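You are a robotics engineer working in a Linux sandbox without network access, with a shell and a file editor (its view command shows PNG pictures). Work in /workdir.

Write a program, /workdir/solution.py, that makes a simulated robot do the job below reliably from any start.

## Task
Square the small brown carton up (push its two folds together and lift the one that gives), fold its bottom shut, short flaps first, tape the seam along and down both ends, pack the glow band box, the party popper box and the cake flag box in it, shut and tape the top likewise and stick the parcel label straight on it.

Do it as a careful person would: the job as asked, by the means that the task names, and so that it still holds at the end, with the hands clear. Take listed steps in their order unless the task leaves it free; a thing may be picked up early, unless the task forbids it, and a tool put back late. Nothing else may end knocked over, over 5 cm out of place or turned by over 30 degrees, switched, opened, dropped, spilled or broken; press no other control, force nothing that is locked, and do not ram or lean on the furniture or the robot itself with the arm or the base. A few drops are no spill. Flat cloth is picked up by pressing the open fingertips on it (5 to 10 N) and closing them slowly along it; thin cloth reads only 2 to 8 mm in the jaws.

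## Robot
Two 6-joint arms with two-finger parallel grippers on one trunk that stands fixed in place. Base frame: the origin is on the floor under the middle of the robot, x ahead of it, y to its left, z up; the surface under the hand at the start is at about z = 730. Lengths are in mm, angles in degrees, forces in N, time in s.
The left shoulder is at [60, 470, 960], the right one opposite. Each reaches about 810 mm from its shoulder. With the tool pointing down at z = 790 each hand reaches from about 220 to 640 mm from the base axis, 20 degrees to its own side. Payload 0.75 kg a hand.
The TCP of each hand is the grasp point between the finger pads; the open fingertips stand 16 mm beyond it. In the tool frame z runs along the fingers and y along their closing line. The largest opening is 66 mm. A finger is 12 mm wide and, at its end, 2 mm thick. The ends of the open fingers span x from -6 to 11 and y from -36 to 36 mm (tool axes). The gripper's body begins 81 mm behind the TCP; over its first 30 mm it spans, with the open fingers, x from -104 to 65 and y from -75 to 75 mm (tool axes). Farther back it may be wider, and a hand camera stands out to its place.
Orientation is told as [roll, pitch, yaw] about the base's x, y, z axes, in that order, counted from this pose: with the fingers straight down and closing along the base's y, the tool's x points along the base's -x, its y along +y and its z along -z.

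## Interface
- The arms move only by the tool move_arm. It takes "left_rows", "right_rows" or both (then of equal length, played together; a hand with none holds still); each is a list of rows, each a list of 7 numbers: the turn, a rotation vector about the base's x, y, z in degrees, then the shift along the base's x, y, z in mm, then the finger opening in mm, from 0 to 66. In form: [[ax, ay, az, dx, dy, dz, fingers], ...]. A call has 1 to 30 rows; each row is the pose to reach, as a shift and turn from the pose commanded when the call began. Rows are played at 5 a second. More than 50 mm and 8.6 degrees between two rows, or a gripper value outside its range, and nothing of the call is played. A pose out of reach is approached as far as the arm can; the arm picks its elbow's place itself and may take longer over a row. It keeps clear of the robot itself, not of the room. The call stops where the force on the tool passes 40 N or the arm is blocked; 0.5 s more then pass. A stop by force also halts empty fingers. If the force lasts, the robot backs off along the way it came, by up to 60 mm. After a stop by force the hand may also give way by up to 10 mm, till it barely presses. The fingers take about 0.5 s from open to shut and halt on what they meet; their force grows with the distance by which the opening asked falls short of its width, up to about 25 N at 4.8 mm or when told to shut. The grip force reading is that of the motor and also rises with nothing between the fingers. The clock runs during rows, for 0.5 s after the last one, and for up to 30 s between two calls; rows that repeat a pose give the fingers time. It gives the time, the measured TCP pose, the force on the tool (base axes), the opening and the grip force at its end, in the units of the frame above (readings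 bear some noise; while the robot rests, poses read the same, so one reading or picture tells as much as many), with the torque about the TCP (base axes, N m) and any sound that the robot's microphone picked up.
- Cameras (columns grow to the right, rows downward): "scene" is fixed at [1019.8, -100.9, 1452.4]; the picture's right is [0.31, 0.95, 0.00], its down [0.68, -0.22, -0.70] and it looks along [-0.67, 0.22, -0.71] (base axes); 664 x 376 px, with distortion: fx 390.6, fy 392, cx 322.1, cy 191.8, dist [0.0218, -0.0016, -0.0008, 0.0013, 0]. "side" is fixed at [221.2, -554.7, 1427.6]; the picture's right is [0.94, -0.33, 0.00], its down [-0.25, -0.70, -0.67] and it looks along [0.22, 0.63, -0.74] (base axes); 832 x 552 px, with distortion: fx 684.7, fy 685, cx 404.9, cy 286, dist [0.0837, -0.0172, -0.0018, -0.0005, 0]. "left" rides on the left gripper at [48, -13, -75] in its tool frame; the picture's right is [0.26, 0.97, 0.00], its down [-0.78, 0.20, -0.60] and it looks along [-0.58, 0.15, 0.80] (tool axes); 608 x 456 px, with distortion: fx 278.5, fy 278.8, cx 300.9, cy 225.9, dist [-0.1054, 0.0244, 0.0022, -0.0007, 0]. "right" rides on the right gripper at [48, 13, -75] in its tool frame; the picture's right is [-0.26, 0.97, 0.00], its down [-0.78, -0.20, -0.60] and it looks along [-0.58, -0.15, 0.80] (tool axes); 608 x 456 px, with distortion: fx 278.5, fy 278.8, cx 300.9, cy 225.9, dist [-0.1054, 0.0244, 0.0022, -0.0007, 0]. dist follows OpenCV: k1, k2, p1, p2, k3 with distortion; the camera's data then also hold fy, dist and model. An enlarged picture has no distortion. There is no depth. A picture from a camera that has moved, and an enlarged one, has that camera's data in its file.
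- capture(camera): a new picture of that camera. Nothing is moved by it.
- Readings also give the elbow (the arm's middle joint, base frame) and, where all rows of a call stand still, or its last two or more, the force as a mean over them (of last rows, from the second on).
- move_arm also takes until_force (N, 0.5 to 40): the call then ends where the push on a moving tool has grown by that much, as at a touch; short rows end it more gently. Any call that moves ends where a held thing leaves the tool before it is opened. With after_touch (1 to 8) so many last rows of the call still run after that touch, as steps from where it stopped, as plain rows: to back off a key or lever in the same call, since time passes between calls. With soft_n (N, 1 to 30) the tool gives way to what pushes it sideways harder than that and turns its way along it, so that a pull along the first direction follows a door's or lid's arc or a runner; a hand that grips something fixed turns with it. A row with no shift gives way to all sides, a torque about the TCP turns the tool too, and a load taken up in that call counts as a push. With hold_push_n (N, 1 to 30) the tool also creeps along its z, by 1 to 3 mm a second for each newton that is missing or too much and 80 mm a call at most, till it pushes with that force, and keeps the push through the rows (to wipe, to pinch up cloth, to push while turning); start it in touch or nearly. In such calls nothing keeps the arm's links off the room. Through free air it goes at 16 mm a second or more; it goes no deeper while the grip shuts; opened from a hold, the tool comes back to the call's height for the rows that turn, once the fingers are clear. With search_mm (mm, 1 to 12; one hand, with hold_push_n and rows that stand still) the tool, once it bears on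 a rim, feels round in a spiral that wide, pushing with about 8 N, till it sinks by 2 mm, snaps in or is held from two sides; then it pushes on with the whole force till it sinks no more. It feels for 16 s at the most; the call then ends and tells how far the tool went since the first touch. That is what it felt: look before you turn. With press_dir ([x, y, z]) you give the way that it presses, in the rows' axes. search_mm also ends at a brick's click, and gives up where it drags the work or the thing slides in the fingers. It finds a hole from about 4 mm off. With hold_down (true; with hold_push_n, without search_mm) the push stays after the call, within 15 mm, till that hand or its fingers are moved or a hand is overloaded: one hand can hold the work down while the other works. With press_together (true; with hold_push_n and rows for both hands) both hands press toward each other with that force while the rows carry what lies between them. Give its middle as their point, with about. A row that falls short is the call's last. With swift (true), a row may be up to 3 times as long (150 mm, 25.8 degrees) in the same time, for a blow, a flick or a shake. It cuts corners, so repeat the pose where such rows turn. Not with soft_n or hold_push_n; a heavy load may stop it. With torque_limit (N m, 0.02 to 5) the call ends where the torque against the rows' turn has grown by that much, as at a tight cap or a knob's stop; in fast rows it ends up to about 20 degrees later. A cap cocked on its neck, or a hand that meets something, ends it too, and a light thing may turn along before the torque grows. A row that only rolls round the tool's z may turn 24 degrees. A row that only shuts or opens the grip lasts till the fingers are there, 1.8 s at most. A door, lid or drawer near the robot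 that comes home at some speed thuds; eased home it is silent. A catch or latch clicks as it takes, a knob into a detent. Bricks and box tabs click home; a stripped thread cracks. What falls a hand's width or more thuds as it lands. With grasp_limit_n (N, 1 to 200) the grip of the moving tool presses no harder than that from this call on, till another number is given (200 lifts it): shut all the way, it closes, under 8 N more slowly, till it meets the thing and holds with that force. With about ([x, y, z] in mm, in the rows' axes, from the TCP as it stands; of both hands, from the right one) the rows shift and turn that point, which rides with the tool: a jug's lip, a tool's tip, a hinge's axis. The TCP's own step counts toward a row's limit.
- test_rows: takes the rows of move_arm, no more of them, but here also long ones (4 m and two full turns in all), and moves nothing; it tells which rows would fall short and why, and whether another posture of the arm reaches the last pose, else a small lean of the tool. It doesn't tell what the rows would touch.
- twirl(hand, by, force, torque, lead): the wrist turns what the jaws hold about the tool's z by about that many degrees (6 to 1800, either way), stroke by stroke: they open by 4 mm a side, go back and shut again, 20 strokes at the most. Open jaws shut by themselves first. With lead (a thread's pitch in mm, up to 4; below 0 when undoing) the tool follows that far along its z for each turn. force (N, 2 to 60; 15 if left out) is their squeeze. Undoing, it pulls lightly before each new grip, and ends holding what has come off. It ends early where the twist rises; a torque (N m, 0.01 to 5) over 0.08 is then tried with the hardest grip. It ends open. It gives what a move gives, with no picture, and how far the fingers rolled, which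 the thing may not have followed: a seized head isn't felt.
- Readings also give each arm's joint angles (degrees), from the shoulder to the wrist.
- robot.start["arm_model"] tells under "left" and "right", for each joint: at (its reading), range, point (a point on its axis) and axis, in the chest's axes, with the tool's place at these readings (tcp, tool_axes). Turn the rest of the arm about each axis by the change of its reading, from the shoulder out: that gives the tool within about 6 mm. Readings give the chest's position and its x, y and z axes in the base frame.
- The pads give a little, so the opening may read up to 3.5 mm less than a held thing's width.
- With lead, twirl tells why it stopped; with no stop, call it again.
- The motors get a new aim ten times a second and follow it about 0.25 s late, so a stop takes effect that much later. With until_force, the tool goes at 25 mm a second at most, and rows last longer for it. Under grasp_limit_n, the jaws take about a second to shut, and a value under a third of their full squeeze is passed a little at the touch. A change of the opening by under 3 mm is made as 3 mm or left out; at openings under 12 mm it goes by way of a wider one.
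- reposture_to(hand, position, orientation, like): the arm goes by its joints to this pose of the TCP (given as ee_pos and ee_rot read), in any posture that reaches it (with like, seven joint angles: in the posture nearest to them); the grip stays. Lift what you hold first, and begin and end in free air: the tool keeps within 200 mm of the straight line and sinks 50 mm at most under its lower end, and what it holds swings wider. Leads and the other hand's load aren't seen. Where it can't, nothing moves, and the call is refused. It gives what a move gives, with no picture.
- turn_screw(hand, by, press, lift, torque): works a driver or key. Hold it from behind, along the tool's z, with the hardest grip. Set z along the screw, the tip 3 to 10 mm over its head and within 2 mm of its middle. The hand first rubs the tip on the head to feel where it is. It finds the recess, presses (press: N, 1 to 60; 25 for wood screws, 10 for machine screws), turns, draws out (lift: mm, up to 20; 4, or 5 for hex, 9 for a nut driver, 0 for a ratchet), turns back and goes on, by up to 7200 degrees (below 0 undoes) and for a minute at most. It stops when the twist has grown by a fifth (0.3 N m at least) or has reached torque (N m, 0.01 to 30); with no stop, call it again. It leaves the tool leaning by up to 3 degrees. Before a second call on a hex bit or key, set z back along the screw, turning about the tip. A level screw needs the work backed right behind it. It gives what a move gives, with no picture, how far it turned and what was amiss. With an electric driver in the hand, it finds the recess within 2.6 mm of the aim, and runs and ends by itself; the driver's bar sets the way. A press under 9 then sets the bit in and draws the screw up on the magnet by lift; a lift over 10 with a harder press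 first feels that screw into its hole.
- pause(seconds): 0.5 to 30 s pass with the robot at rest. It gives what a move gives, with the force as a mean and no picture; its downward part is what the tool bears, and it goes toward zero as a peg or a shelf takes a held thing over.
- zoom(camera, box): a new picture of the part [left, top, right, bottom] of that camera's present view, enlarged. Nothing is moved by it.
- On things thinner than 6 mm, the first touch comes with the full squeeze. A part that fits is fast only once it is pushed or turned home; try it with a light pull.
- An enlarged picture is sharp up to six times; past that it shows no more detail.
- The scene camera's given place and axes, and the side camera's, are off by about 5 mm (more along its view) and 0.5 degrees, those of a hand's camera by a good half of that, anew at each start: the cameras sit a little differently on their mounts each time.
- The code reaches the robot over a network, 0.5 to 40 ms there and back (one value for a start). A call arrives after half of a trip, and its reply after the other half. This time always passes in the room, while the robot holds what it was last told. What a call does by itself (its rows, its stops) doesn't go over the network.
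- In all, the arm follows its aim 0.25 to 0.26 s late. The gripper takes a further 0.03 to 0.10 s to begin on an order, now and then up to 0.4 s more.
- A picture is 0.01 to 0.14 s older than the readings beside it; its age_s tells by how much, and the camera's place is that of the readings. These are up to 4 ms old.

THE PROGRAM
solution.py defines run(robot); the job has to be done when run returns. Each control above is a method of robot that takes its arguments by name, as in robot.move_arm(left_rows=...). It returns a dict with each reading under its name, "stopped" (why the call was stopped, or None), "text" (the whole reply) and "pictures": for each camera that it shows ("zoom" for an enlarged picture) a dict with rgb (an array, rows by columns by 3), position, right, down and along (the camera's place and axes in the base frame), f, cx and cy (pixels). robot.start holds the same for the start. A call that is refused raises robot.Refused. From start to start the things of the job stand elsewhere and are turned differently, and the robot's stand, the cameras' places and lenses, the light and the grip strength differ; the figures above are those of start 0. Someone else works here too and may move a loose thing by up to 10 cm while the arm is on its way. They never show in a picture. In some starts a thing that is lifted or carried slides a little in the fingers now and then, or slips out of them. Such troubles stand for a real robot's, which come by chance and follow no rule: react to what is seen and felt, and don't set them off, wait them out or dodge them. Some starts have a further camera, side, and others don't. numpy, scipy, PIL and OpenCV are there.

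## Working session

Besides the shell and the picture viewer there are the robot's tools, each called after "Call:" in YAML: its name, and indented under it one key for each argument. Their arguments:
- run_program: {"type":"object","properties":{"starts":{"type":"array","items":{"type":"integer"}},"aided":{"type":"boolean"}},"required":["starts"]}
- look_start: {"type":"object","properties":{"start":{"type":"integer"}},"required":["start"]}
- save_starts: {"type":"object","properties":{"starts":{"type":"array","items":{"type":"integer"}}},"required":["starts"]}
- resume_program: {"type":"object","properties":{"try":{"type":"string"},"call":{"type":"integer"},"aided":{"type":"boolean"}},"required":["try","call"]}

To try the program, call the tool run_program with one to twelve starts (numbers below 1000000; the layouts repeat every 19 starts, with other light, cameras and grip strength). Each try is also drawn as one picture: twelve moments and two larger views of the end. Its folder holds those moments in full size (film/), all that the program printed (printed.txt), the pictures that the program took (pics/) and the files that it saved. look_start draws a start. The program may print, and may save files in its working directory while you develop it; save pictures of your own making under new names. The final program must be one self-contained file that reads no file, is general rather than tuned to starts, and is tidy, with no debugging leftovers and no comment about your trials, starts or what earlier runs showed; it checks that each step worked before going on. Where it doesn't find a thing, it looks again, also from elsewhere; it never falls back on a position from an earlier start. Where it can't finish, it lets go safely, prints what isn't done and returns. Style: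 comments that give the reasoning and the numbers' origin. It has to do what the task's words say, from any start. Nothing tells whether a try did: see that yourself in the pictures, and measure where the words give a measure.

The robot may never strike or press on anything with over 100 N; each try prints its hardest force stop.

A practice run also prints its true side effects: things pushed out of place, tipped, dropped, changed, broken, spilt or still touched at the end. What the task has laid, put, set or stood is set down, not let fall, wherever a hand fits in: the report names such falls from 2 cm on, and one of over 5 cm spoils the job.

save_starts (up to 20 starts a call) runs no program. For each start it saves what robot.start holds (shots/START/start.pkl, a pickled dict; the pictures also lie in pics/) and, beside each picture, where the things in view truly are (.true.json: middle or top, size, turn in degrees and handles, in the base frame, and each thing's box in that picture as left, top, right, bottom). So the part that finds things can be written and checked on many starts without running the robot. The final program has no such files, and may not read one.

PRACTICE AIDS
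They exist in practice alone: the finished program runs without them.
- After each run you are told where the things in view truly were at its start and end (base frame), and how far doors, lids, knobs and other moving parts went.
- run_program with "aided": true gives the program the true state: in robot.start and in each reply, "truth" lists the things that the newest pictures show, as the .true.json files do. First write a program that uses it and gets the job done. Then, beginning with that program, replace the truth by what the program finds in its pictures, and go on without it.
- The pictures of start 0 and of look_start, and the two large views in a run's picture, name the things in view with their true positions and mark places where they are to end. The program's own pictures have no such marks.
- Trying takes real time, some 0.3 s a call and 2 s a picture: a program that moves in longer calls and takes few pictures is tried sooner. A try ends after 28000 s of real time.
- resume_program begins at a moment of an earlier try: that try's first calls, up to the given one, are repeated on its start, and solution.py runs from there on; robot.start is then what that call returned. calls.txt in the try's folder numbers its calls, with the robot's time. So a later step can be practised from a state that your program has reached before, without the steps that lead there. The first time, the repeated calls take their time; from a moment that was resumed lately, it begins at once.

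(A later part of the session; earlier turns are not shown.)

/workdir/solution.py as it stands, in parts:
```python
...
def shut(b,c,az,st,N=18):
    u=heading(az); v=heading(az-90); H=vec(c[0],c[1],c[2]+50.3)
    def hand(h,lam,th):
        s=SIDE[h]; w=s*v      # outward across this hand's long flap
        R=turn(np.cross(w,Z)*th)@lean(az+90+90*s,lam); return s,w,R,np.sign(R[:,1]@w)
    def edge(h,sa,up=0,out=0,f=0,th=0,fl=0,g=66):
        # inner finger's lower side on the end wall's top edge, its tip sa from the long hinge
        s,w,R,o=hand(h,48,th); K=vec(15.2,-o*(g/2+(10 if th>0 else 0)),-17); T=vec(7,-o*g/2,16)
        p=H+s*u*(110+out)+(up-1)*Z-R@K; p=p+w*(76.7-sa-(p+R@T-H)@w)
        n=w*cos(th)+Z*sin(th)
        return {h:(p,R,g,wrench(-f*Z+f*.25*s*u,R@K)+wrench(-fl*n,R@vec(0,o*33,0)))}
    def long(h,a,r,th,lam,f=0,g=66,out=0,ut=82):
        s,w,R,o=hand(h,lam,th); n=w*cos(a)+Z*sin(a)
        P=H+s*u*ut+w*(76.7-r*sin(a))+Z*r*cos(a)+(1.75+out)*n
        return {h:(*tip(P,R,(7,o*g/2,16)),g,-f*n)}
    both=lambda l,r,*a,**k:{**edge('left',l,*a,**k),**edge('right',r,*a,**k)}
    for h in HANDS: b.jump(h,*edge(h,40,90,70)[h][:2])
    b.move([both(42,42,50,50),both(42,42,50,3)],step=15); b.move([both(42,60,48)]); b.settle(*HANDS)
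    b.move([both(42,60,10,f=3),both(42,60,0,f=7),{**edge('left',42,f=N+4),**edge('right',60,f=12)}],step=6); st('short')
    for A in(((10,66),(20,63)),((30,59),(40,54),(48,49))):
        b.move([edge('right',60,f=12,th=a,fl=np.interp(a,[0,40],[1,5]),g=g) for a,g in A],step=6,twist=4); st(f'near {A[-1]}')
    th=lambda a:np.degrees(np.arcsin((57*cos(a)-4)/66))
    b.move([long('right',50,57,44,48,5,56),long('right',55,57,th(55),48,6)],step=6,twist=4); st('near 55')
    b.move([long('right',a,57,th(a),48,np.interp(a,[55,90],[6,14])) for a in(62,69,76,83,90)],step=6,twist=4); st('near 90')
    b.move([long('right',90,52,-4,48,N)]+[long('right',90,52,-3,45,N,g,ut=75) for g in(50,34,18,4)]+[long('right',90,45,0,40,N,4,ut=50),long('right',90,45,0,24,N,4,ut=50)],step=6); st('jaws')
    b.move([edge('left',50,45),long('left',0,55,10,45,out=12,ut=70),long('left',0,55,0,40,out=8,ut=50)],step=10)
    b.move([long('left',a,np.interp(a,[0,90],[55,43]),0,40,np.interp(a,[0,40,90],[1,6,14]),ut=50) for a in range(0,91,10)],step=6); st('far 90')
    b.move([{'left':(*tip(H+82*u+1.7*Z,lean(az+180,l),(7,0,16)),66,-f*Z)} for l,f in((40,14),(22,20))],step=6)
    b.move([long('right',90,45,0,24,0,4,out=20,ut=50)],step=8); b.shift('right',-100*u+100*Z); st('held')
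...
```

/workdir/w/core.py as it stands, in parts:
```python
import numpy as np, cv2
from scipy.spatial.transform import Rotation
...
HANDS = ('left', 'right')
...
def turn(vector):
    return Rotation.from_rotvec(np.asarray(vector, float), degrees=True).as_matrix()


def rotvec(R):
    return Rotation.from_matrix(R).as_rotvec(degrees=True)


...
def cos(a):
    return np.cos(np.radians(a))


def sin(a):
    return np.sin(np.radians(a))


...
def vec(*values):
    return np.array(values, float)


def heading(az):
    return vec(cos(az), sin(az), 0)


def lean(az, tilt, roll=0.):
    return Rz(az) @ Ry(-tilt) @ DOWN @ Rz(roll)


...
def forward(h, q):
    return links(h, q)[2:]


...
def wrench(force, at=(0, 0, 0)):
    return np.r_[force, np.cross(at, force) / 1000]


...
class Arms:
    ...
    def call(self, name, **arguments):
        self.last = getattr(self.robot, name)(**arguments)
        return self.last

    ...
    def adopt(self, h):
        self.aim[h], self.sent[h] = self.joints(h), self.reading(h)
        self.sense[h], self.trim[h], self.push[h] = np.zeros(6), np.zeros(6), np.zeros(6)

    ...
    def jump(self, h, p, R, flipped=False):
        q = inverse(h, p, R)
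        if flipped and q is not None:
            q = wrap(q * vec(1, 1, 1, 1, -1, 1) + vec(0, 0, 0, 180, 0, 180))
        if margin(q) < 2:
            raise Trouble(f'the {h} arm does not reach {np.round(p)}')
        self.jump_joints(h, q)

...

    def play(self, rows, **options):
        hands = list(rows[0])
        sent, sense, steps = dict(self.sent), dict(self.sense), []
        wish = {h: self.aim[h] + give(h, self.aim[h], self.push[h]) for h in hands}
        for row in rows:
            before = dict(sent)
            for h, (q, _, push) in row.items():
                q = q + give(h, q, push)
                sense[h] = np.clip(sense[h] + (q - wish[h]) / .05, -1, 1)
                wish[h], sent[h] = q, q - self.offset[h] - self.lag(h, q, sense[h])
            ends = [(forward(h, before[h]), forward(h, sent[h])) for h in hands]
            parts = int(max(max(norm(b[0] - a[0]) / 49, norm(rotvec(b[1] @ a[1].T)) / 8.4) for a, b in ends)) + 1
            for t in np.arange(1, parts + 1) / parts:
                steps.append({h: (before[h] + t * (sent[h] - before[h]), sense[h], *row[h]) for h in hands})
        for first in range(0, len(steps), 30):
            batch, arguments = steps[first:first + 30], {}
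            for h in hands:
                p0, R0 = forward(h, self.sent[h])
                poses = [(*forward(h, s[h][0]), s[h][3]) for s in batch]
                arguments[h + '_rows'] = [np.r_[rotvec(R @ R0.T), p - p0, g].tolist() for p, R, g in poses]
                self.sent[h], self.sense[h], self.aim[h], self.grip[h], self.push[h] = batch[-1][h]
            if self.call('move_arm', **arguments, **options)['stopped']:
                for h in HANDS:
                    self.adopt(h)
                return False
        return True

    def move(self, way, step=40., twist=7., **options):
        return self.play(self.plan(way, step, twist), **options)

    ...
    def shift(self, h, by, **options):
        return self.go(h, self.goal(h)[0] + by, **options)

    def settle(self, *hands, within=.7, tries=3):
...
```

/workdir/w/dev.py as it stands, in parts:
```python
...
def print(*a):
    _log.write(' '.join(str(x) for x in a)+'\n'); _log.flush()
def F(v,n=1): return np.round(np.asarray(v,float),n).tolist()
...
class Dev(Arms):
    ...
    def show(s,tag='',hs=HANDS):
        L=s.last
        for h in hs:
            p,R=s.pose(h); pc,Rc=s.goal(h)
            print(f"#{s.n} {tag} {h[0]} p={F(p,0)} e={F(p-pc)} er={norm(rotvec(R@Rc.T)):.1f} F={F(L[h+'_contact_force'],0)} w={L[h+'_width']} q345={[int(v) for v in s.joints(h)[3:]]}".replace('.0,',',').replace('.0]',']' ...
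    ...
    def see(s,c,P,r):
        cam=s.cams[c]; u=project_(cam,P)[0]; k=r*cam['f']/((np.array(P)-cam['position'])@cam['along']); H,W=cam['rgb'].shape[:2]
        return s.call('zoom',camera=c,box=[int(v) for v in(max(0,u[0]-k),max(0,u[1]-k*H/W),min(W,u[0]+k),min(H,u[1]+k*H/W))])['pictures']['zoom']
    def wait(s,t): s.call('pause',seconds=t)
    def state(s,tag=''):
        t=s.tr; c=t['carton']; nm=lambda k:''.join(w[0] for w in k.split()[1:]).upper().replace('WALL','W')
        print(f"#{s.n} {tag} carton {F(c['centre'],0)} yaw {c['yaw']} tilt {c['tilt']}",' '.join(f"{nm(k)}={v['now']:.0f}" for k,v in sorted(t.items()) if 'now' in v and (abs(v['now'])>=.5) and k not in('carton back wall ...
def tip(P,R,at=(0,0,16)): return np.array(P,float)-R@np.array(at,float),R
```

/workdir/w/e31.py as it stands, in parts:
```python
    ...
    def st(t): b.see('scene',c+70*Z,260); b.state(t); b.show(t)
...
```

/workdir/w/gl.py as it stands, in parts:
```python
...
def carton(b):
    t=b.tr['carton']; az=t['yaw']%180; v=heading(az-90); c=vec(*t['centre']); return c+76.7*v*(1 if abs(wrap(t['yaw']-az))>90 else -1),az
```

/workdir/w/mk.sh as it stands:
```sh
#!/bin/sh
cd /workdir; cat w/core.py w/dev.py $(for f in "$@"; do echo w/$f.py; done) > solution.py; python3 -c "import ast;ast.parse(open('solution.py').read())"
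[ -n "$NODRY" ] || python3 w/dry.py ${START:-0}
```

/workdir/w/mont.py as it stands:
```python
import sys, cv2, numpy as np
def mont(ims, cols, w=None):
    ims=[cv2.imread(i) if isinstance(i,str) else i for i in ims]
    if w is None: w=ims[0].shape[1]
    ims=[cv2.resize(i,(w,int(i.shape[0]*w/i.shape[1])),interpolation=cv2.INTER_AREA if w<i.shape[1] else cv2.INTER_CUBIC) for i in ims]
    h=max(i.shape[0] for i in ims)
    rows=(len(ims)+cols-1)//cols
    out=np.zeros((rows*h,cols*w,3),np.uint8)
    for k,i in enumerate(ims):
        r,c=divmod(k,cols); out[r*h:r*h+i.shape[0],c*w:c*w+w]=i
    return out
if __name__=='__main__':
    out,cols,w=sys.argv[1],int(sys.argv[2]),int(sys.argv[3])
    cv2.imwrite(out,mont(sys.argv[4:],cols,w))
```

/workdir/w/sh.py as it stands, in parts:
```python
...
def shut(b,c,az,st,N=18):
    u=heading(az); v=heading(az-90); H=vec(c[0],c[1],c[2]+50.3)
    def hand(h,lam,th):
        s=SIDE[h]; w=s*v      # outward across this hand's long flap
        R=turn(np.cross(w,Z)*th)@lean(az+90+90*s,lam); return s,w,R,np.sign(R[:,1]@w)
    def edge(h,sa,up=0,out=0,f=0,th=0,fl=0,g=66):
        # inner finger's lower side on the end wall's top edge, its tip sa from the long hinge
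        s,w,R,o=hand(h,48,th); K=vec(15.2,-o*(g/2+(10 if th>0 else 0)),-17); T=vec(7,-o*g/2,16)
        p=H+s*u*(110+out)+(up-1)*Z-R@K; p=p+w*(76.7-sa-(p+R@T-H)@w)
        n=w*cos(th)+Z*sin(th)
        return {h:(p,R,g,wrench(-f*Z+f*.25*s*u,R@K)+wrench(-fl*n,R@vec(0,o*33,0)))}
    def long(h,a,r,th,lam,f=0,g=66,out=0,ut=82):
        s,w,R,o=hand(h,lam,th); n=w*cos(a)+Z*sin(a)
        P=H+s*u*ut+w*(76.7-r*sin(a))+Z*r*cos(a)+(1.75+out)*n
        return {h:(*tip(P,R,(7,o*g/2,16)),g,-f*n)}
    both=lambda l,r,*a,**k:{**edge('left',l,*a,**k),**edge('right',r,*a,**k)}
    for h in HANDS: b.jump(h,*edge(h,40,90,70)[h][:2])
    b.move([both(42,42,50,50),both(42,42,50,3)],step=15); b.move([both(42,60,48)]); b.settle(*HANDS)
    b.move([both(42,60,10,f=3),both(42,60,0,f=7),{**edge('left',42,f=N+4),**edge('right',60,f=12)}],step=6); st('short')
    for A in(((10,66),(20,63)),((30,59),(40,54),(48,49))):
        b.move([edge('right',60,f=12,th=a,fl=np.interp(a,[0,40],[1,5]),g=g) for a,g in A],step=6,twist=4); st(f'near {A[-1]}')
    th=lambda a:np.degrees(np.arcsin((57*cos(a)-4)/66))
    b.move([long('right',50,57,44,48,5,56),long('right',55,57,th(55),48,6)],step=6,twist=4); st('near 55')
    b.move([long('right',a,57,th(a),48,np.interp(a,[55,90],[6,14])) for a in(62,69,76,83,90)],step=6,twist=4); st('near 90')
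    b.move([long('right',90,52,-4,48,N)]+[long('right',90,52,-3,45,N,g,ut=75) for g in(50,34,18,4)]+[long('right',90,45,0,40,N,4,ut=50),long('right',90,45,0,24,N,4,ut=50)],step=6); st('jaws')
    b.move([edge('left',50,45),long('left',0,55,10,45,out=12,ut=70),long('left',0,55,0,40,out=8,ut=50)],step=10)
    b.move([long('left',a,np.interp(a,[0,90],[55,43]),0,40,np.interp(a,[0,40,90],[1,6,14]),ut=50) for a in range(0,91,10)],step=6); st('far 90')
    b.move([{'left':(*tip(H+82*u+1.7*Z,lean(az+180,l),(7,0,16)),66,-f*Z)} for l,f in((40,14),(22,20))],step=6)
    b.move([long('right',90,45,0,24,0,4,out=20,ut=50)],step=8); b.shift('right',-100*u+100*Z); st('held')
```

View /workdir/w/m1.png

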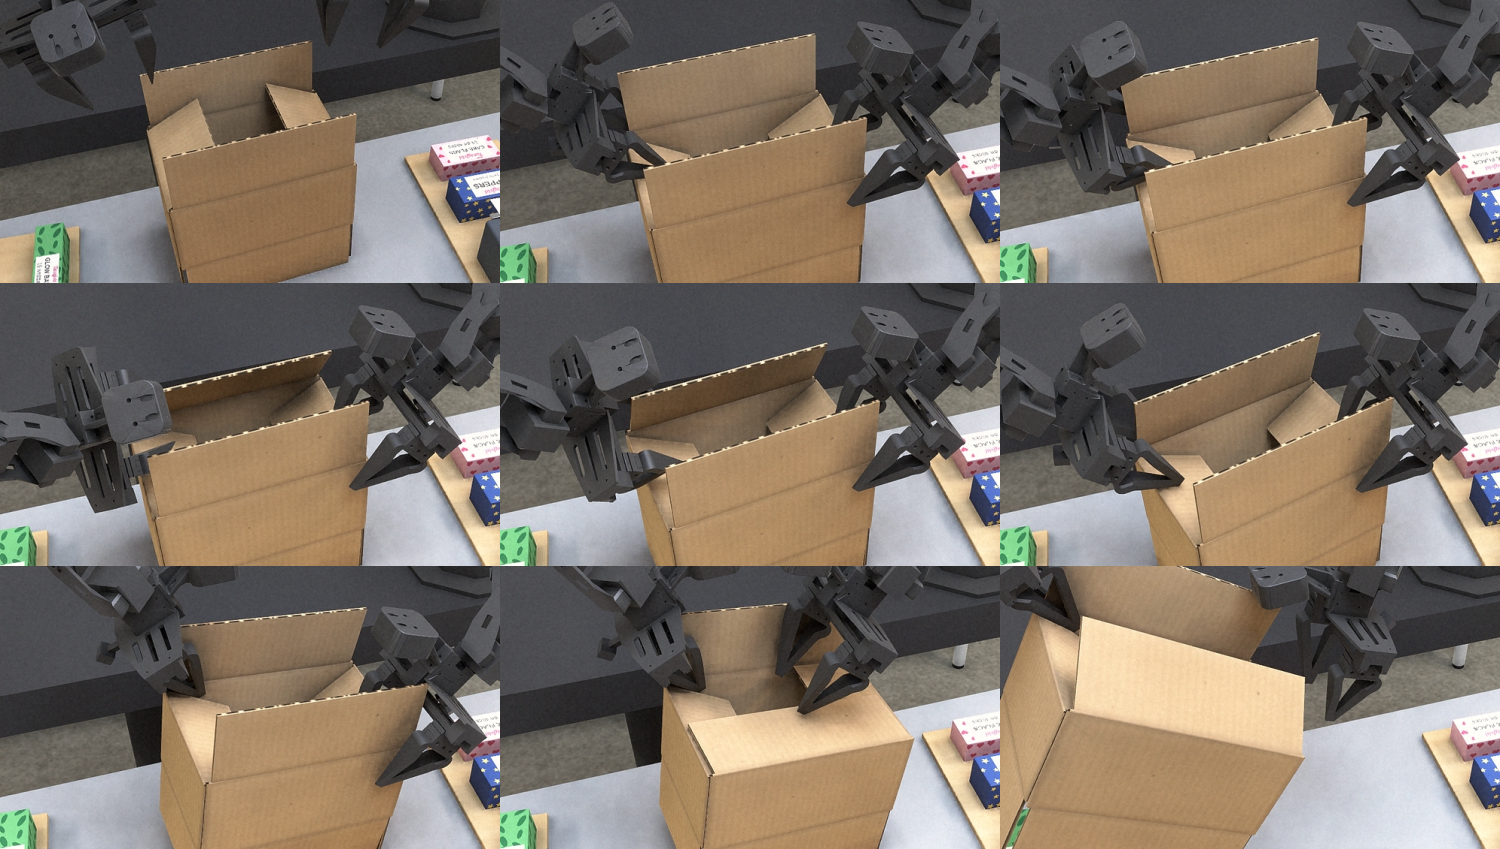

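```bash
cd /workdir; python3 - <<'E'
s=open('w/sh.py').read()
s=s.replace("    def long(","""    def sweep(h,a,r,f,fl,g=66):
        s,w,_,o=hand(h,48,0); n=w*cos(a)+Z*sin(a); P=H+w*(76.7-r*sin(a))+Z*r*cos(a)+1.75*n
        def height(th):
            p,R=edge(h,0,th=th,g=g)[h][:2]; return (p+R@vec(7,o*g/2,16)-P)
        T=np.arange(1.,60); th=np.interp(0,[height(t)[2] for t in T],T); p,R,g,push=edge(h,height(th)@w,f=f,th=th,g=g)[h]
        print('sweep',a,F(th),F(height(th)@w))
        return {h:(p,R,g,push+wrench(-fl*n,R@vec(7,o*g/2,16))+wrench(-.4*f*w))}
    def long(""")
a=s.index("    th=lambda a"); e=s.index("    b.move([long('right',90,52,-4")
s=s[:a]+"""    b.move([sweep('right',a,r,12,6,g) for a,r,g in((54,44,55),(60,52,61),(68,55,66))],step=6,twist=4); st('near 68')
    b.move([sweep('right',a,55,f,fl) for a,f,fl in((75,10,8),(82,8,9),(90,4,14))],step=6,twist=4); st('near 90')
"""+s[e:]
open('w/sh.py','w').write(s)
E
w/mk.sh sh e31; python3 w/dry.py 0 v | grep sweep
```

```text
dry ok 23
sweep 54 38.8 77.4
sweep 60 35.8 93.7
sweep 68 29.3 107.9
sweep 75 24.5 112.7
sweep 82 19.6 116.4
sweep 90 13.9 119.1
```

Call:
resume_program:
  try: "032_start0"
  call: 84
  aided: true

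```text
start 0: the program ran to its end; ended at 157 s after 26 calls; force stops 2, the hardest at 40 N; side effects: ship carton is still touched; ship carton back bottom is still touched; ship carton front bottom is still touched; ship carton right bottom is still touched; picture: runs/052_start0/film.png
truly, at the start (base frame, mm): small brown carton middle [415.0, 80.0, 732.0], turned -111.0 degrees; glow band box middle [407.0, -246.0, 757.0], turned -5.0 degrees; small brown carton inside top [373.0, 96.0, 808.0], turned -111.0 degrees; party popper box middle [438.0, 362.0, 760.0], turned -93.0 degrees; cake flag box middle [353.0, 366.0, 755.0], turned -93.0 degrees; parcel label middle [553.0, 355.0, 814.0], turned -93.0 degrees; small brown carton back wall middle [361.0, -60.0, 741.0], turned to 178.0 degrees (shut 90.0, open 0.0); small brown carton right wall middle [348.0, -93.0, 734.0], turned to 2.0 degrees (shut 90.0, open 0.0); small brown carton back bottom flap middle [278.0, -28.0, 741.0], turned to 0.0 degrees (shut 90.0, open 0.0); small brown carton back top flap middle [444.0, -92.0, 741.0], turned to 0.0 degrees (shut 90.0, open 0.0); small brown carton right bottom flap middle [269.0, -62.0, 734.0], turned to -0.0 degrees (shut 90.0, open 0.0); small brown carton right top flap middle [427.0, -124.0, 734.0], turned to -0.0 degrees (shut 90.0, open 0.0); order board middle [478.0, 360.0, 734.0], turned -93.0 degrees; label feeder middle [579.0, 354.0, 776.0], turned -93.0 degrees; yellow birthday t-shirt middle [400.0, 619.0, 758.0], its own corners (two of the hem, then the upper outer ends) [[337.0, 637.0, 732.0], [366.0, 550.0, 732.0], [396.0, 523.0, 731.0], [356.0, 701.0, 731.0]], the middle of its top edge [500.0, 598.0,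 732.0], 20% lying open; small brown carton front bottom flap middle [332.0, 112.0, 732.0], turned to 0.0 degrees (shut 90.0, open 0.0)
truly, at the end (base frame, mm): small brown carton middle [330.0, -34.0, 887.0], turned -65.0 degrees; glow band box middle [407.0, -246.0, 757.0], turned -5.0 degrees; small brown carton inside top [395.0, 12.0, 927.0], turned -65.0 degrees; party popper box middle [438.0, 362.0, 760.0], turned -93.0 degrees; cake flag box middle [353.0, 366.0, 755.0], turned -93.0 degrees; parcel label middle [553.0, 355.0, 814.0], turned -93.0 degrees; small brown carton left bottom flap middle [363.0, 77.0, 914.0], turned to 75.7 degrees (shut 90.0, open 0.0); small brown carton right bottom flap middle [428.0, -55.0, 947.0], turned to 102.9 degrees (shut 90.0, open 0.0); small brown carton front bottom flap middle [320.0, -5.0, 970.0], turned to 0.5 degrees (shut 90.0, open 0.0); small brown carton left wall middle [357.0, 91.0, 848.0], turned to 87.4 degrees (shut 90.0, open 0.0); small brown carton right wall middle [446.0, -100.0, 924.0], turned to 87.4 degrees (shut 90.0, open 0.0); small brown carton back bottom flap middle [461.0, 52.0, 969.0], turned to 1.7 degrees (shut 90.0, open 0.0); small brown carton back wall middle [472.0, 25.0, 885.0], turned to 92.6 degrees (shut 90.0, open 0.0); small brown carton front top flap middle [342.0, -61.0, 803.0], turned to 1.3 degrees (shut 90.0, open 0.0); small brown carton right top flap middle [456.0, -127.0, 844.0], turned to -0.0 degrees (shut 90.0, open 0.0); small brown carton left top flap middle [367.0, 64.0, 768.0], turned to -0.0 degrees (shut 90.0, open 0.0)
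truly, parts that move: small brown carton back wall turns from 90 (shut) to 0 (open) degrees: 178 at the start, 91.9 to 178 on the way, 92.6 at the end; small brown carton right wall turns from 90 (shut) to 0 (open) degrees: 2 at the start, 2 to 88.1 on the way, 87.4 at the end; small brown carton back bottom flap turns from 90 (shut) to 0 (open) degrees: 0 at the start, -1 to 2.2 on the way, 1.7 at the end; small brown carton back top flap turns from 90 (shut) to 0 (open) degrees: 0 at the start, -0.4 to 10.3 on the way, 0.3 at the end; small brown carton right bottom flap turns from 90 (shut) to 0 (open) degrees: -0 at the start, -0 to 123 on the way, 102.9 at the end; small brown carton right top flap turns from 90 (shut) to 0 (open) degrees: -0 at the start, -0 to -0 on the way, -0 at the end; small brown carton front bottom flap turns from 90 (shut) to 0 (open) degrees: 0 at the start, -2.6 to 37.4 on the way, 0.5 at the end; small brown carton left bottom flap turns from 90 (shut) to 0 (open) degrees: 64.9 at the start, 64.9 to 134.9 on the way, 75.7 at the end
```

```bash
cd /workdir; tail -n +10 runs/052_start0/log.txt; python3 w/mont.py w/m1.png 3 500 $(ls runs/052_start0/pics/*zoom.png | tail -6)
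```

```text
sweep 54 38.8 77.4
sweep 60 35.8 93.7
sweep 68 29.3 107.9
#99 near 68 carton [347.0, 18.0, 856.0] yaw -78.0 tilt 90 BTF=9 FBF=23 FTF=2 LBF=122 LW=87 RBF=116 RW=87
#99 near 68 l p=[466,124,906] e=[5,7.4,1] er=1.6 F=[5,-4,21] w=65.0 q345=[59,48,-97]
#99 near 68 r p=[407,-60,928] e=[-1.8,-0.1,1.5] er=1.3 F=[2,8,9] w=65.8 q345=[57,70,-70]
sweep 75 24.5 112.7
sweep 82 19.6 116.4
sweep 90 13.9 119.1
#101 near 90 carton [352.0, 18.0, 856.0] yaw -76.0 tilt 90 BTF=10 FBF=19 FTF=2 LBF=121 LW=87 RBF=116 RW=87
#101 near 90 l p=[466,125,906] e=[5.4,8.9,0.5] er=1.7 F=[4,-2,22] w=65.0 q345=[59,48,-98]
#101 near 90 r p=[408,-61,917] e=[-5.5,-1,1.5] er=1.7 F=[2,2,10] w=66.0 q345=[56,57,-83]
#103 jaws carton [346.0, 53.0, 874.0] yaw -83.0 tilt 91 BBF=2 BTF=10 FBF=8 FTF=-6 LBF=135 LW=87 RBF=113 RW=87
#103 jaws l p=[473,142,890] e=[12.6,25.3,-15.1] er=3.8 F=[6,9,11] w=65.2 q345=[58,47,-97]
#103 jaws r p=[358,-16,935] e=[-9.9,8.2,9.4] er=3.5 F=[-14,-13,9] w=4.8 q345=[22,56,-50]
#104 STOPPED stopped in row 9 (left hand): the force on the tool passed its limit at 40 N (the readings are from after the stop); the commanded pose is now the measured one
#105 STOPPED stopped in row 20 (left hand): the arm was blocked; the commanded pose is now the measured one
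#106 far 90 carton [358.0, 56.0, 899.0] yaw -89.0 tilt 90 BBF=-1 BTF=1 FBF=7 FTF=0 LBF=98 LW=87 RBF=113 RW=87
#106 far 90 l p=[485,136,963] e=[0,0,0] er=0.0 F=[-8,4,-2] w=66.0 q345=[38,53,-71]
#106 far 90 r p=[363,-16,960] e=[0,0,0] er=0.0 F=[1,1,-1] w=2.5 q345=[22,56,-50]
#109 STOPPED stopped in row 4 (right hand): the force on the tool passed its limit at 40 N (the readings are from after the stop); the commanded pose is now the measured one
#110 held carton [330.0, -34.0, 887.0] yaw -65.0 tilt 91 BBF=2 FBF=0 FTF=1 LBF=76 LW=87 RBF=103 RW=87
#110 held l p=[404,117,922] e=[0,0,0] er=0.0 F=[5,0,-1] w=66.0 q345=[18,55,-56]
#110 held r p=[357,-84,964] e=[0,0,0] er=0.0 F=[-5,-4,0] w=6.5 q345=[19,69,-57]
```

View /workdir/w/m1.png

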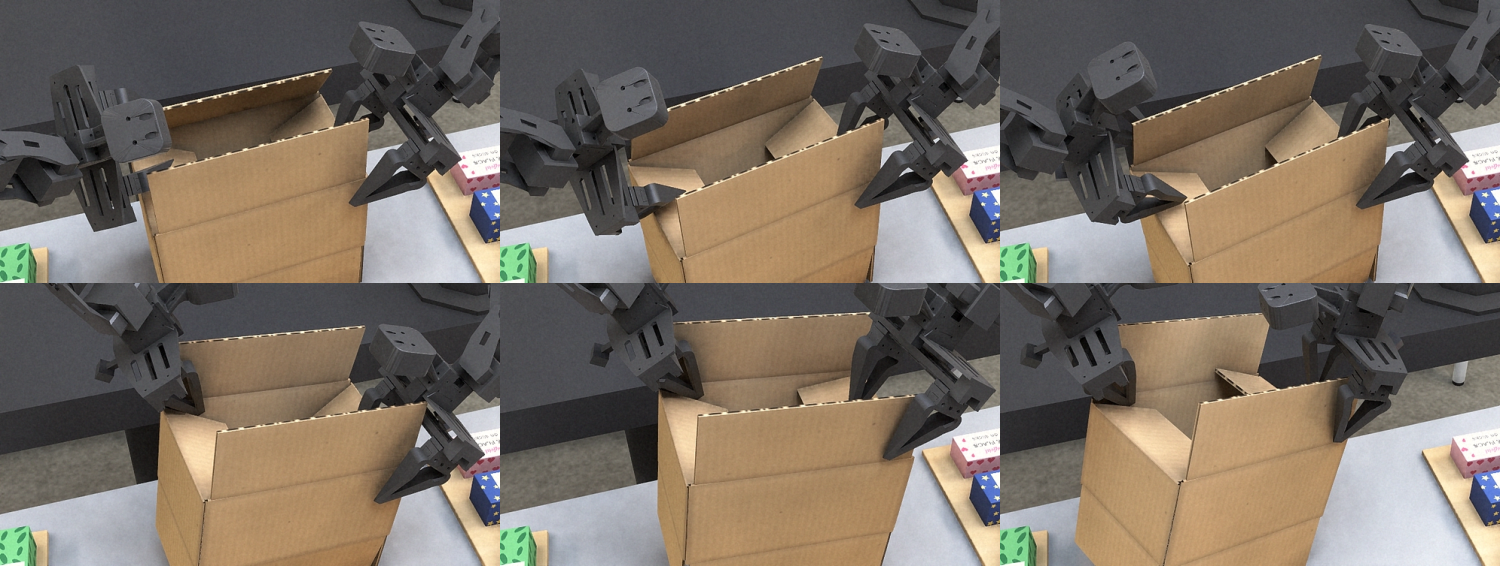

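```bash
cd /workdir
cat > w/sh.py <<'E'
SIDE={'left':1,'right':-1}
def shut(b,c,az,st,N=18):
    u=heading(az); v=heading(az-90); H=vec(c[0],c[1],c[2]+50.3)
    def hand(h,lam,th):
        s=SIDE[h]; w=s*v      # outward across this hand's long flap
        R=turn(np.cross(w,Z)*th)@lean(az+90+90*s,lam); return s,w,R,np.sign(R[:,1]@w)
    def edge(h,sa,up=0,out=0,f=0,th=0,fl=0,over=None):
        # inner finger's lower side on the end wall's top edge, sa from the long hinge
        s,w,R,o=hand(h,48,th); n=w*cos(th)+Z*sin(th); P=H+s*u*(110+out)+(up-1)*Z+w*(76.7-sa)
        g=66 if over is None else min(66,(H+76.7*w-P)@n+1.75-12-over); K=vec(15.2,-o*(g/2+12),-17)
        return {h:(P-R@K,R,g,wrench(-f*Z,R@K)+wrench(-fl*n,R@vec(0,o*g/2,0)))}
    def long(h,a,r,th,lam,f=0,g=66,out=0,ut=82):
        s,w,R,o=hand(h,lam,th); n=w*cos(a)+Z*sin(a)
        P=H+s*u*ut+w*(76.7-r*sin(a))+Z*r*cos(a)+(1.75+out)*n
        return {h:(*tip(P,R,(7,o*g/2,16)),g,-f*n)}
    both=lambda l,r,*a,**k:{**edge('left',l,*a,**k),**edge('right',r,*a,**k)}
    for h in HANDS: b.jump(h,*edge(h,52,90,70)[h][:2])
    b.move([both(54,54,50,50),both(54,54,50,3)],step=15); b.move([both(54,74,48)]); b.settle(*HANDS)
    b.move([both(54,74,10,f=3),both(54,74,0,f=7),both(54,74,0,f=14)],step=6); st('short')
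    for A in((10,20,30,40),(50,60,70)):
        b.move([edge('right',74,f=12,th=a,fl=np.interp(a,[0,40],[1,5]),over=np.interp(a,[0,40,70],[0,5,8])) for a in A],step=6,twist=4); st(f'near {A[-1]}')
    x=edge('right',74,f=10,th=70,fl=8,over=14)['right']; b.move([{'right':x}]); st('squeezed')
    O=x[0]+x[1]@vec(7,hand('right',48,70)[3]*x[2]/2,16)-H+76.7*v; print('outer',F([O@v,O@u,O[2]]),F(x[2]))
    b.move([long('right',76,54,th,48,8,g) for th,g in((55,14),(40,18),(25,26),(10,40),(0,40))],step=6,twist=4); st('untilt')
    b.move([long('right',90,52,-4,48,N,40)]+[long('right',90,52,-3,45,N,g,ut=78) for g in(22,4)],step=6); st('near 90')
    b.move([long('right',90,50,0,24,N,4,ut=76)],step=6); st('upright')
    b.move([edge('left',54,45),long('left',0,55,10,45,out=12,ut=70),long('left',0,55,0,40,out=8,ut=30)],step=10)
    b.move([long('left',a,np.interp(a,[0,90],[55,43]),0,40,np.interp(a,[0,40,90],[1,6,14]),ut=30) for a in range(0,91,10)],step=6); st('far 90')
    b.move([{'left':(*tip(H+82*u+1.7*Z,lean(az+180,l),(7,0,16)),66,-f*Z)} for l,f in((40,14),(22,20))],step=6)
    b.move([long('right',90,50,0,24,0,4,out=20,ut=76)],step=8); b.shift('right',-100*u+100*Z); st('held')
E
cat > w/e31.py <<'E'
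def run(robot):
    b=Dev(robot,resume=('032_start0',84)); c=vec(396,27,856); az=92
    def st(t):
        b.see('scene',c+70*Z,260); b.state(t); b.show(t)
        if abs(b.tr['carton']['yaw']+88)>9 and len(b.last['text']): raise SystemExit
    try: shut(b,c,az,st)
    except SystemExit: pass
E
w/mk.sh sh e31; python3 w/dry.py 0 v | grep outer
```

```text
dry ok 25
outer [54.2, -80.0, 6.7] 2.0
```

```bash
cd /workdir; sed -i 's/(50,60,70)):/(50,58,65)):/; s/\[0,40,70\],\[0,5,8\]/[0,40,65],[0,5,7]/; s/th=70,fl=8,over=14/th=65,fl=8,over=10/; s/hand(.right.,48,70)/hand("right",48,65)/; s/((55,14),(40,18),(25,26),(10,40),(0,40))/((55,18),(40,27),(25,38),(10,44),(0,44))/; s/-4,48,N,40)/-4,48,N,44)/' w/sh.py; w/mk.sh sh e31; python3 w/dry.py 0 v | grep outer
```

```text
dry ok 25
outer [49.4, -80.0, 13.9] 11.9
```

Call:
resume_program:
  try: "032_start0"
  call: 84
  aided: true

```text
start 0: the program ran to its end; ended at 143 s after 19 calls; force stops 0; side effects: ship carton back is still touched; ship carton left bottom is still touched; ship carton front bottom is still touched; ship carton right bottom is still touched; picture: runs/053_start0/film.png
truly, at the start (base frame, mm): small brown carton middle [415.0, 80.0, 732.0], turned -111.0 degrees; glow band box middle [407.0, -246.0, 757.0], turned -5.0 degrees; small brown carton inside top [373.0, 96.0, 808.0], turned -111.0 degrees; party popper box middle [438.0, 362.0, 760.0], turned -93.0 degrees; cake flag box middle [353.0, 366.0, 755.0], turned -93.0 degrees; parcel label middle [553.0, 355.0, 814.0], turned -93.0 degrees; small brown carton back wall middle [361.0, -60.0, 741.0], turned to 178.0 degrees (shut 90.0, open 0.0); small brown carton right wall middle [348.0, -93.0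, 734.0], turned to 2.0 degrees (shut 90.0, open 0.0); small brown carton back bottom flap middle [278.0, -28.0, 741.0], turned to 0.0 degrees (shut 90.0, open 0.0); small brown carton back top flap middle [444.0, -92.0, 741.0], turned to 0.0 degrees (shut 90.0, open 0.0); small brown carton right bottom flap middle [269.0, -62.0, 734.0], turned to -0.0 degrees (shut 90.0, open 0.0); small brown carton right top flap middle [427.0, -124.0, 734.0], turned to -0.0 degrees (shut 90.0, open 0.0); order board middle [478.0, 360.0, 734.0], turned -93.0 degrees; label feeder middle [579.0, 354.0, 776.0], turned -93.0 degrees; yellow birthday t-shirt middle [400.0, 619.0, 758.0], its own corners (two of the hem, then the upper outer ends) [[337.0, 637.0, 732.0], [366.0, 550.0, 732.0], [396.0, 523.0, 731.0], [356.0, 701.0, 731.0]], the middle of its top edge [500.0, 598.0, 732.0], 20% lying open; small brown carton front bottom flap middle [332.0, 112.0, 732.0], turned to 0.0 degrees (shut 90.0, open 0.0)
truly, at the end (base frame, mm): small brown carton middle [352.0, 27.0, 856.0], turned -78.0 degrees; glow band box middle [407.0, -246.0, 757.0], turned -5.0 degrees; small brown carton inside top [427.0, 43.0, 901.0], turned -78.0 degrees; party popper box middle [438.0, 362.0, 760.0], turned -93.0 degrees; cake flag box middle [353.0, 366.0, 755.0], turned -93.0 degrees; parcel label middle [553.0, 355.0, 814.0], turned -93.0 degrees; small brown carton left bottom flap middle [410.0, 116.0, 889.0], turned to 111.3 degrees (shut 90.0, open 0.0); small brown carton left wall middle [403.0, 151.0, 856.0], turned to 88.9 degrees (shut 90.0, open 0.0); small brown carton right bottom flap middle [444.0, -31.0, 914.0], turned to 74.1 degrees (shut 90.0, open 0.0); small brown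 carton back bottom flap middle [502.0, 57.0, 945.0], turned to -0.4 degrees (shut 90.0, open 0.0); small brown carton front bottom flap middle [350.0, 27.0, 945.0], turned to -2.2 degrees (shut 90.0, open 0.0); small brown carton back wall middle [502.0, 57.0, 856.0], turned to 91.1 degrees (shut 90.0, open 0.0); small brown carton right wall middle [451.0, -67.0, 856.0], turned to 88.9 degrees (shut 90.0, open 0.0); small brown carton left top flap middle [403.0, 151.0, 772.0], turned to -0.0 degrees (shut 90.0, open 0.0); small brown carton back top flap middle [502.0, 57.0, 768.0], turned to 0.6 degrees (shut 90.0, open 0.0); small brown carton right top flap middle [451.0, -67.0, 772.0], turned to -0.0 degrees (shut 90.0, open 0.0)
truly, parts that move: small brown carton back wall turns from 90 (shut) to 0 (open) degrees: 178 at the start, 91.1 to 178 on the way, 91.1 at the end; small brown carton right wall turns from 90 (shut) to 0 (open) degrees: 2 at the start, 2 to 88.9 on the way, 88.9 at the end; small brown carton back bottom flap turns from 90 (shut) to 0 (open) degrees: 0 at the start, -0.4 to 0 on the way, -0.4 at the end; small brown carton back top flap turns from 90 (shut) to 0 (open) degrees: 0 at the start, -0.4 to 4 on the way, 0.6 at the end; small brown carton right bottom flap turns from 90 (shut) to 0 (open) degrees: -0 at the start, -0 to 122.7 on the way, 74.1 at the end; small brown carton right top flap turns from 90 (shut) to 0 (open) degrees: -0 at the start, -0 to -0 on the way, -0 at the end; small brown carton front bottom flap turns from 90 (shut) to 0 (open) degrees: 0 at the start, -2.2 to 63.6 on the way, -2.2 at the end; small brown carton left bottom flap turns from 90 (shut) to 0 (open) degrees: 64.9 at the start, 64.9 to 122.7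 on the way, 111.3 at the end
```

```bash
cd /workdir; cat runs/053_start0/log.txt; python3 w/mont.py w/m1.png 3 500 $(ls runs/053_start0/pics/*zoom.png | tail -n +3)
```

```text
#93 short carton [319.0, 26.0, 856.0] yaw -88.0 tilt 90 FTF=2 LBF=123 LW=88 RBF=123 RW=88
#93 short l p=[458,115,906] e=[-2.3,-1.1,0.3] er=1.0 F=[4,-3,19] w=66.0 q345=[60,48,-98]
#93 short r p=[351,-63,903] e=[-0.8,-1,-2.4] er=0.4 F=[2,4,13] w=66.0 q345=[67,38,-102]
#95 near 40 carton [326.0, 26.0, 856.0] yaw -86.0 tilt 90 BTF=2 FBF=31 FTF=2 LBF=123 LW=87 RBF=112 RW=87
#95 near 40 l p=[460,117,905] e=[-0.8,0.1,-0.7] er=1.0 F=[6,-4,15] w=65.0 q345=[60,48,-98]
#95 near 40 r p=[368,-59,927] e=[-2.7,2.6,0.3] er=1.8 F=[-14,-7,13] w=41.2 q345=[62,74,-67]
#96 STOPPED stopped in row 7 (right hand): the held thing left the tool; the commanded pose is now the measured one
#97 near 65 carton [330.0, 27.0, 856.0] yaw -85.0 tilt 90 BTF=4 FBF=58 FTF=2 LBF=120 LW=87 RBF=108 RW=87
#97 near 65 l p=[461,117,905] e=[0,0,0] er=0.0 F=[-5,-0,1] w=66.0 q345=[60,48,-97]
#97 near 65 r p=[384,-57,928] e=[0,0,0] er=0.0 F=[3,1,5] w=15.2 q345=[70,91,-48]
#99 squeezed carton [330.0, 27.0, 856.0] yaw -85.0 tilt 90 BTF=4 FBF=64 FTF=2 LBF=120 LW=88 RBF=87 RW=88
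#99 squeezed l p=[461,117,905] e=[0.1,-0.3,0.5] er=0.1 F=[-2,0,0] w=66.0 q345=[60,48,-97]
#99 squeezed r p=[386,-58,926] e=[-2.9,2.6,4.3] er=1.0 F=[-4,3,15] w=11.5 q345=[69,91,-48]
outer [49.4, -80.0, 13.9] 11.9
#101 untilt carton [341.0, 23.0, 856.0] yaw -82.0 tilt 90 BTF=4 FBF=47 FTF=2 LBF=117 LW=87 RBF=84 RW=87
#101 untilt l p=[461,117,906] e=[0.1,-0.7,1.3] er=0.2 F=[1,-1,2] w=66.0 q345=[60,48,-97]
#101 untilt r p=[396,-62,946] e=[-0.5,0.4,9.4] er=1.2 F=[7,6,4] w=44.2 q345=[57,45,-91]
#103 near 90 carton [352.0, 27.0, 856.0] yaw -78.0 tilt 90 BTF=1 FBF=-2 FTF=2 LBF=111 LW=89 RBF=74 RW=89
#103 near 90 l p=[463,118,906] e=[2.6,0.7,1.3] er=0.6 F=[4,-1,1] w=66.0 q345=[60,47,-97]
#103 near 90 r p=[371,-60,928] e=[-4.5,-1.7,3.5] er=2.5 F=[5,4,7] w=4.5 q345=[54,39,-91]
```

View /workdir/w/m1.png

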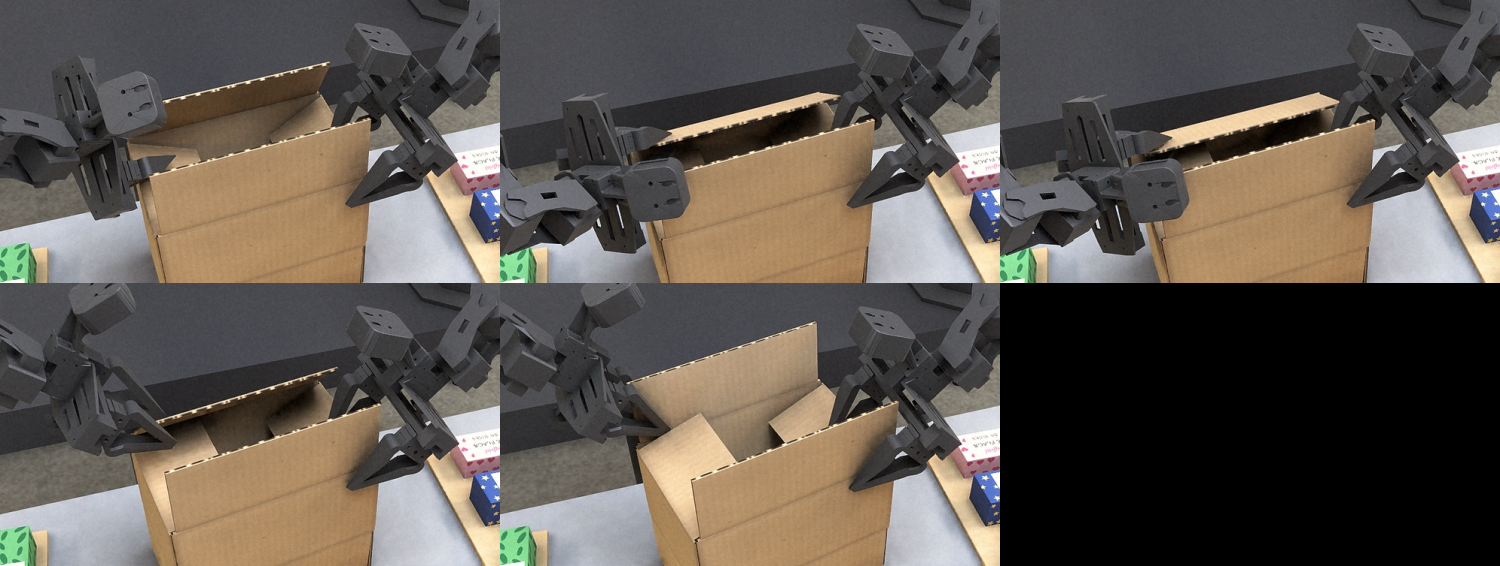

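```bash
cd /workdir
python3 - <<'E'
s=open('w/core.py').read()
a=s.index("        for first in range(0, len(steps), 30):"); e=s.index("    def move(self")
s=s[:a]+'''        held = {h: (self.sent[h], self.sense[h], self.aim[h], self.grip[h], self.push[h]) for h in HANDS}
        while steps:
            batch, arguments = steps[:30], {}
            for h in batch[0]:
                p0, R0 = forward(h, self.sent[h])
                poses = [(*forward(h, s[h][0]), s[h][3]) for s in batch]
                arguments[h + '_rows'] = [np.r_[rotvec(R @ R0.T), p - p0, g].tolist() for p, R, g in poses]
                self.sent[h], self.sense[h], self.aim[h], self.grip[h], self.push[h] = batch[-1][h]
            stopped = self.call('move_arm', **arguments, **options)['stopped']
            if not stopped:
                steps = steps[30:]
                continue
            for h in HANDS:
                self.adopt(h)
            if carrying or 'left the tool' not in stopped:
                return False
            row = int(re.search(r'row (\\d+)', stopped).group(1))
            steps = [{**held, **s} for s in steps[row - 1:]]
        return True

'''+s[e:]
s=s.replace("def play(self, rows, **options):","def play(self, rows, carrying=False, **options):").replace("import numpy as np, cv2","import re\nimport numpy as np, cv2")
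open('w/core.py','w').write(s)
E
cat > w/sh.py <<'E'
SIDE={'left':1,'right':-1}
def handR(h,az,lam,th):
    s=SIDE[h]; w=s*heading(az-90)      # outward across this hand's long flap
    R=turn(np.cross(w,Z)*th)@lean(az+90+90*s,lam); return s,w,R,np.sign(R[:,1]@w)
def trap(b,c,az,st):
    u=heading(az); H=vec(c[0],c[1],c[2]+50.3)
    def edge(h,sa,up=0,out=0,f=0,th=0,fl=0,over=None):
        s,w,R,o=handR(h,az,48,th); n=w*cos(th)+Z*sin(th); P=H+s*u*(110+out)+(up-1)*Z+w*(76.7-sa)
        g=66 if over is None else min(66,(H+76.7*w-P)@n+1.75-12-over); K=vec(15.2,-o*(g/2+12),-17)
        return {h:(P-R@K,R,g,wrench(-f*Z,R@K)+wrench(-fl*n,R@vec(0,o*g/2,0)))}
    both=lambda l,r,*a,**k:{**edge('left',l,*a,**k),**edge('right',r,*a,**k)}
    for h in HANDS: b.jump(h,*edge(h,52,90,70)[h][:2])
    b.move([both(54,54,50,50),both(54,54,50,3)],step=15); b.move([both(54,74,48)]); b.settle(*HANDS)
    b.move([both(54,74,10,f=3),both(54,74,0,f=7),both(54,74,0,f=15)],step=6)
    b.move([edge('right',74,f=15,th=a,fl=np.interp(a,[0,40],[1,5]),over=np.interp(a,[0,40,65],[0,5,10])) for a in(10,20,30,40,50,58,65)],step=6,twist=4); b.wait(5); st('tilted')
    b.move([edge('right',74,f=8,th=a,over=o) for a,o in((55,-8),(45,-20))]+[edge('right',74,th=40),edge('right',74,th=40,up=12)],step=6,twist=4); st('back')
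    b.move([{**edge('left',54,45,45),**edge('right',80,45,55,th=30)},{**edge('left',54,90,70),**edge('right',80,90,70,th=15)}],step=15); st('off')
def fold_long(b,c,az,st,near=30):
    u=heading(az); H=vec(c[0],c[1],c[2]+50.3)
    def at(k,out=0,up=0,f=0):
        W={}
        for h in HANDS:
            a=90*k if h=='left' else near+(90-near)*k; r=np.interp(k,[0,.7],[58,48])
            s,w,R,o=handR(h,az,45,np.interp(a,[0,50],[-20,0])); n=w*cos(a)+Z*sin(a)
            W[h]=(*tip(H+w*(76.7-r*sin(a))+Z*(r*cos(a)+up)+(1.75+out)*n,R,(7*sin(a),-2*o*cos(a),16)),0,-f*n)
        return W
    b.move([at(0,25,60)]); b.move([at(0,15)],step=15); b.settle(*HANDS)
    for K in((0,.1,.2,.3),(.4,.5,.6),(.7,.8,.9,1)):
        b.move([at(k,f=np.interp(k,[0,.45,1],[1,6,14])) for k in K],step=6); st(K[-1])
    b.move([at(1,f=20)]); b.wait(5); st('press')
    b.move([at(k) for k in(.9,.7,.5,.35)]+[at(.35,20,40)],step=12); st('off')
E
cat > w/e31.py <<'E'
def run(robot):
    b=Dev(robot,resume=('032_start0',84)); c=vec(396,27,856); az=92
    def st(t):
        b.see('scene',c+70*Z,260); b.state(t); b.show(t)
    trap(b,c,az,st); c,az=carton(b); print(c,az); fold_long(b,c,az,st)
E
cat w/gl.py | tail -3; w/mk.sh gl sh e31
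```

```text
    t_=b.tr['red tape gun']; p,R=b.pose('right'); d=R.T@(np.array(t_['centre'])-t_['handles'][0]); return f"yw {atan2(-d[1],np.hypot(d[0],d[2]))-10.3:.1f} beta {atan2(d[2],d[0]):.1f} w {b.width('right')} c {F(R.T@(t_['centre']-p),0)}"
def carton(b):
    t=b.tr['carton']; az=t['yaw']%180; v=heading(az-90); c=vec(*t['centre']); return c+76.7*v*(1 if abs(wrap(t['yaw']-az))>90 else -1),az
  File "solution.py", line 384, in fold_long
    b.move([at(0,25,60)]); b.move([at(0,15)],step=15); b.settle(*HANDS)
    ~~~~~~^^^^^^^^^^^^^^^
  File "solution.py", line 255, in move
    return self.play(self.plan(way, step, twist), **options)
                     ~~~~~~~~~^^^^^^^^^^^^^^^^^^
  File "solution.py", line 215, in plan
    raise Trouble(f'the {h} arm does not reach {np.round(p)} {q[h]}')
Trouble: the left arm does not reach [548.  78. 939.] None
```

```bash
cd /workdir; sed -i 's/handR(h,az,45,np.interp(a,\[0,50\],\[-20,0\]))/handR(h,az,np.interp(a,[0,70],[55,42]),np.interp(a,[0,50],[-14,0]))/' w/sh.py; sed -i 's/c,az=carton(b); print/c,az=carton(b) if b.last["text"] else (c,az); print/' w/e31.py; w/mk.sh gl sh e31
```

```text
dry ok 25
```

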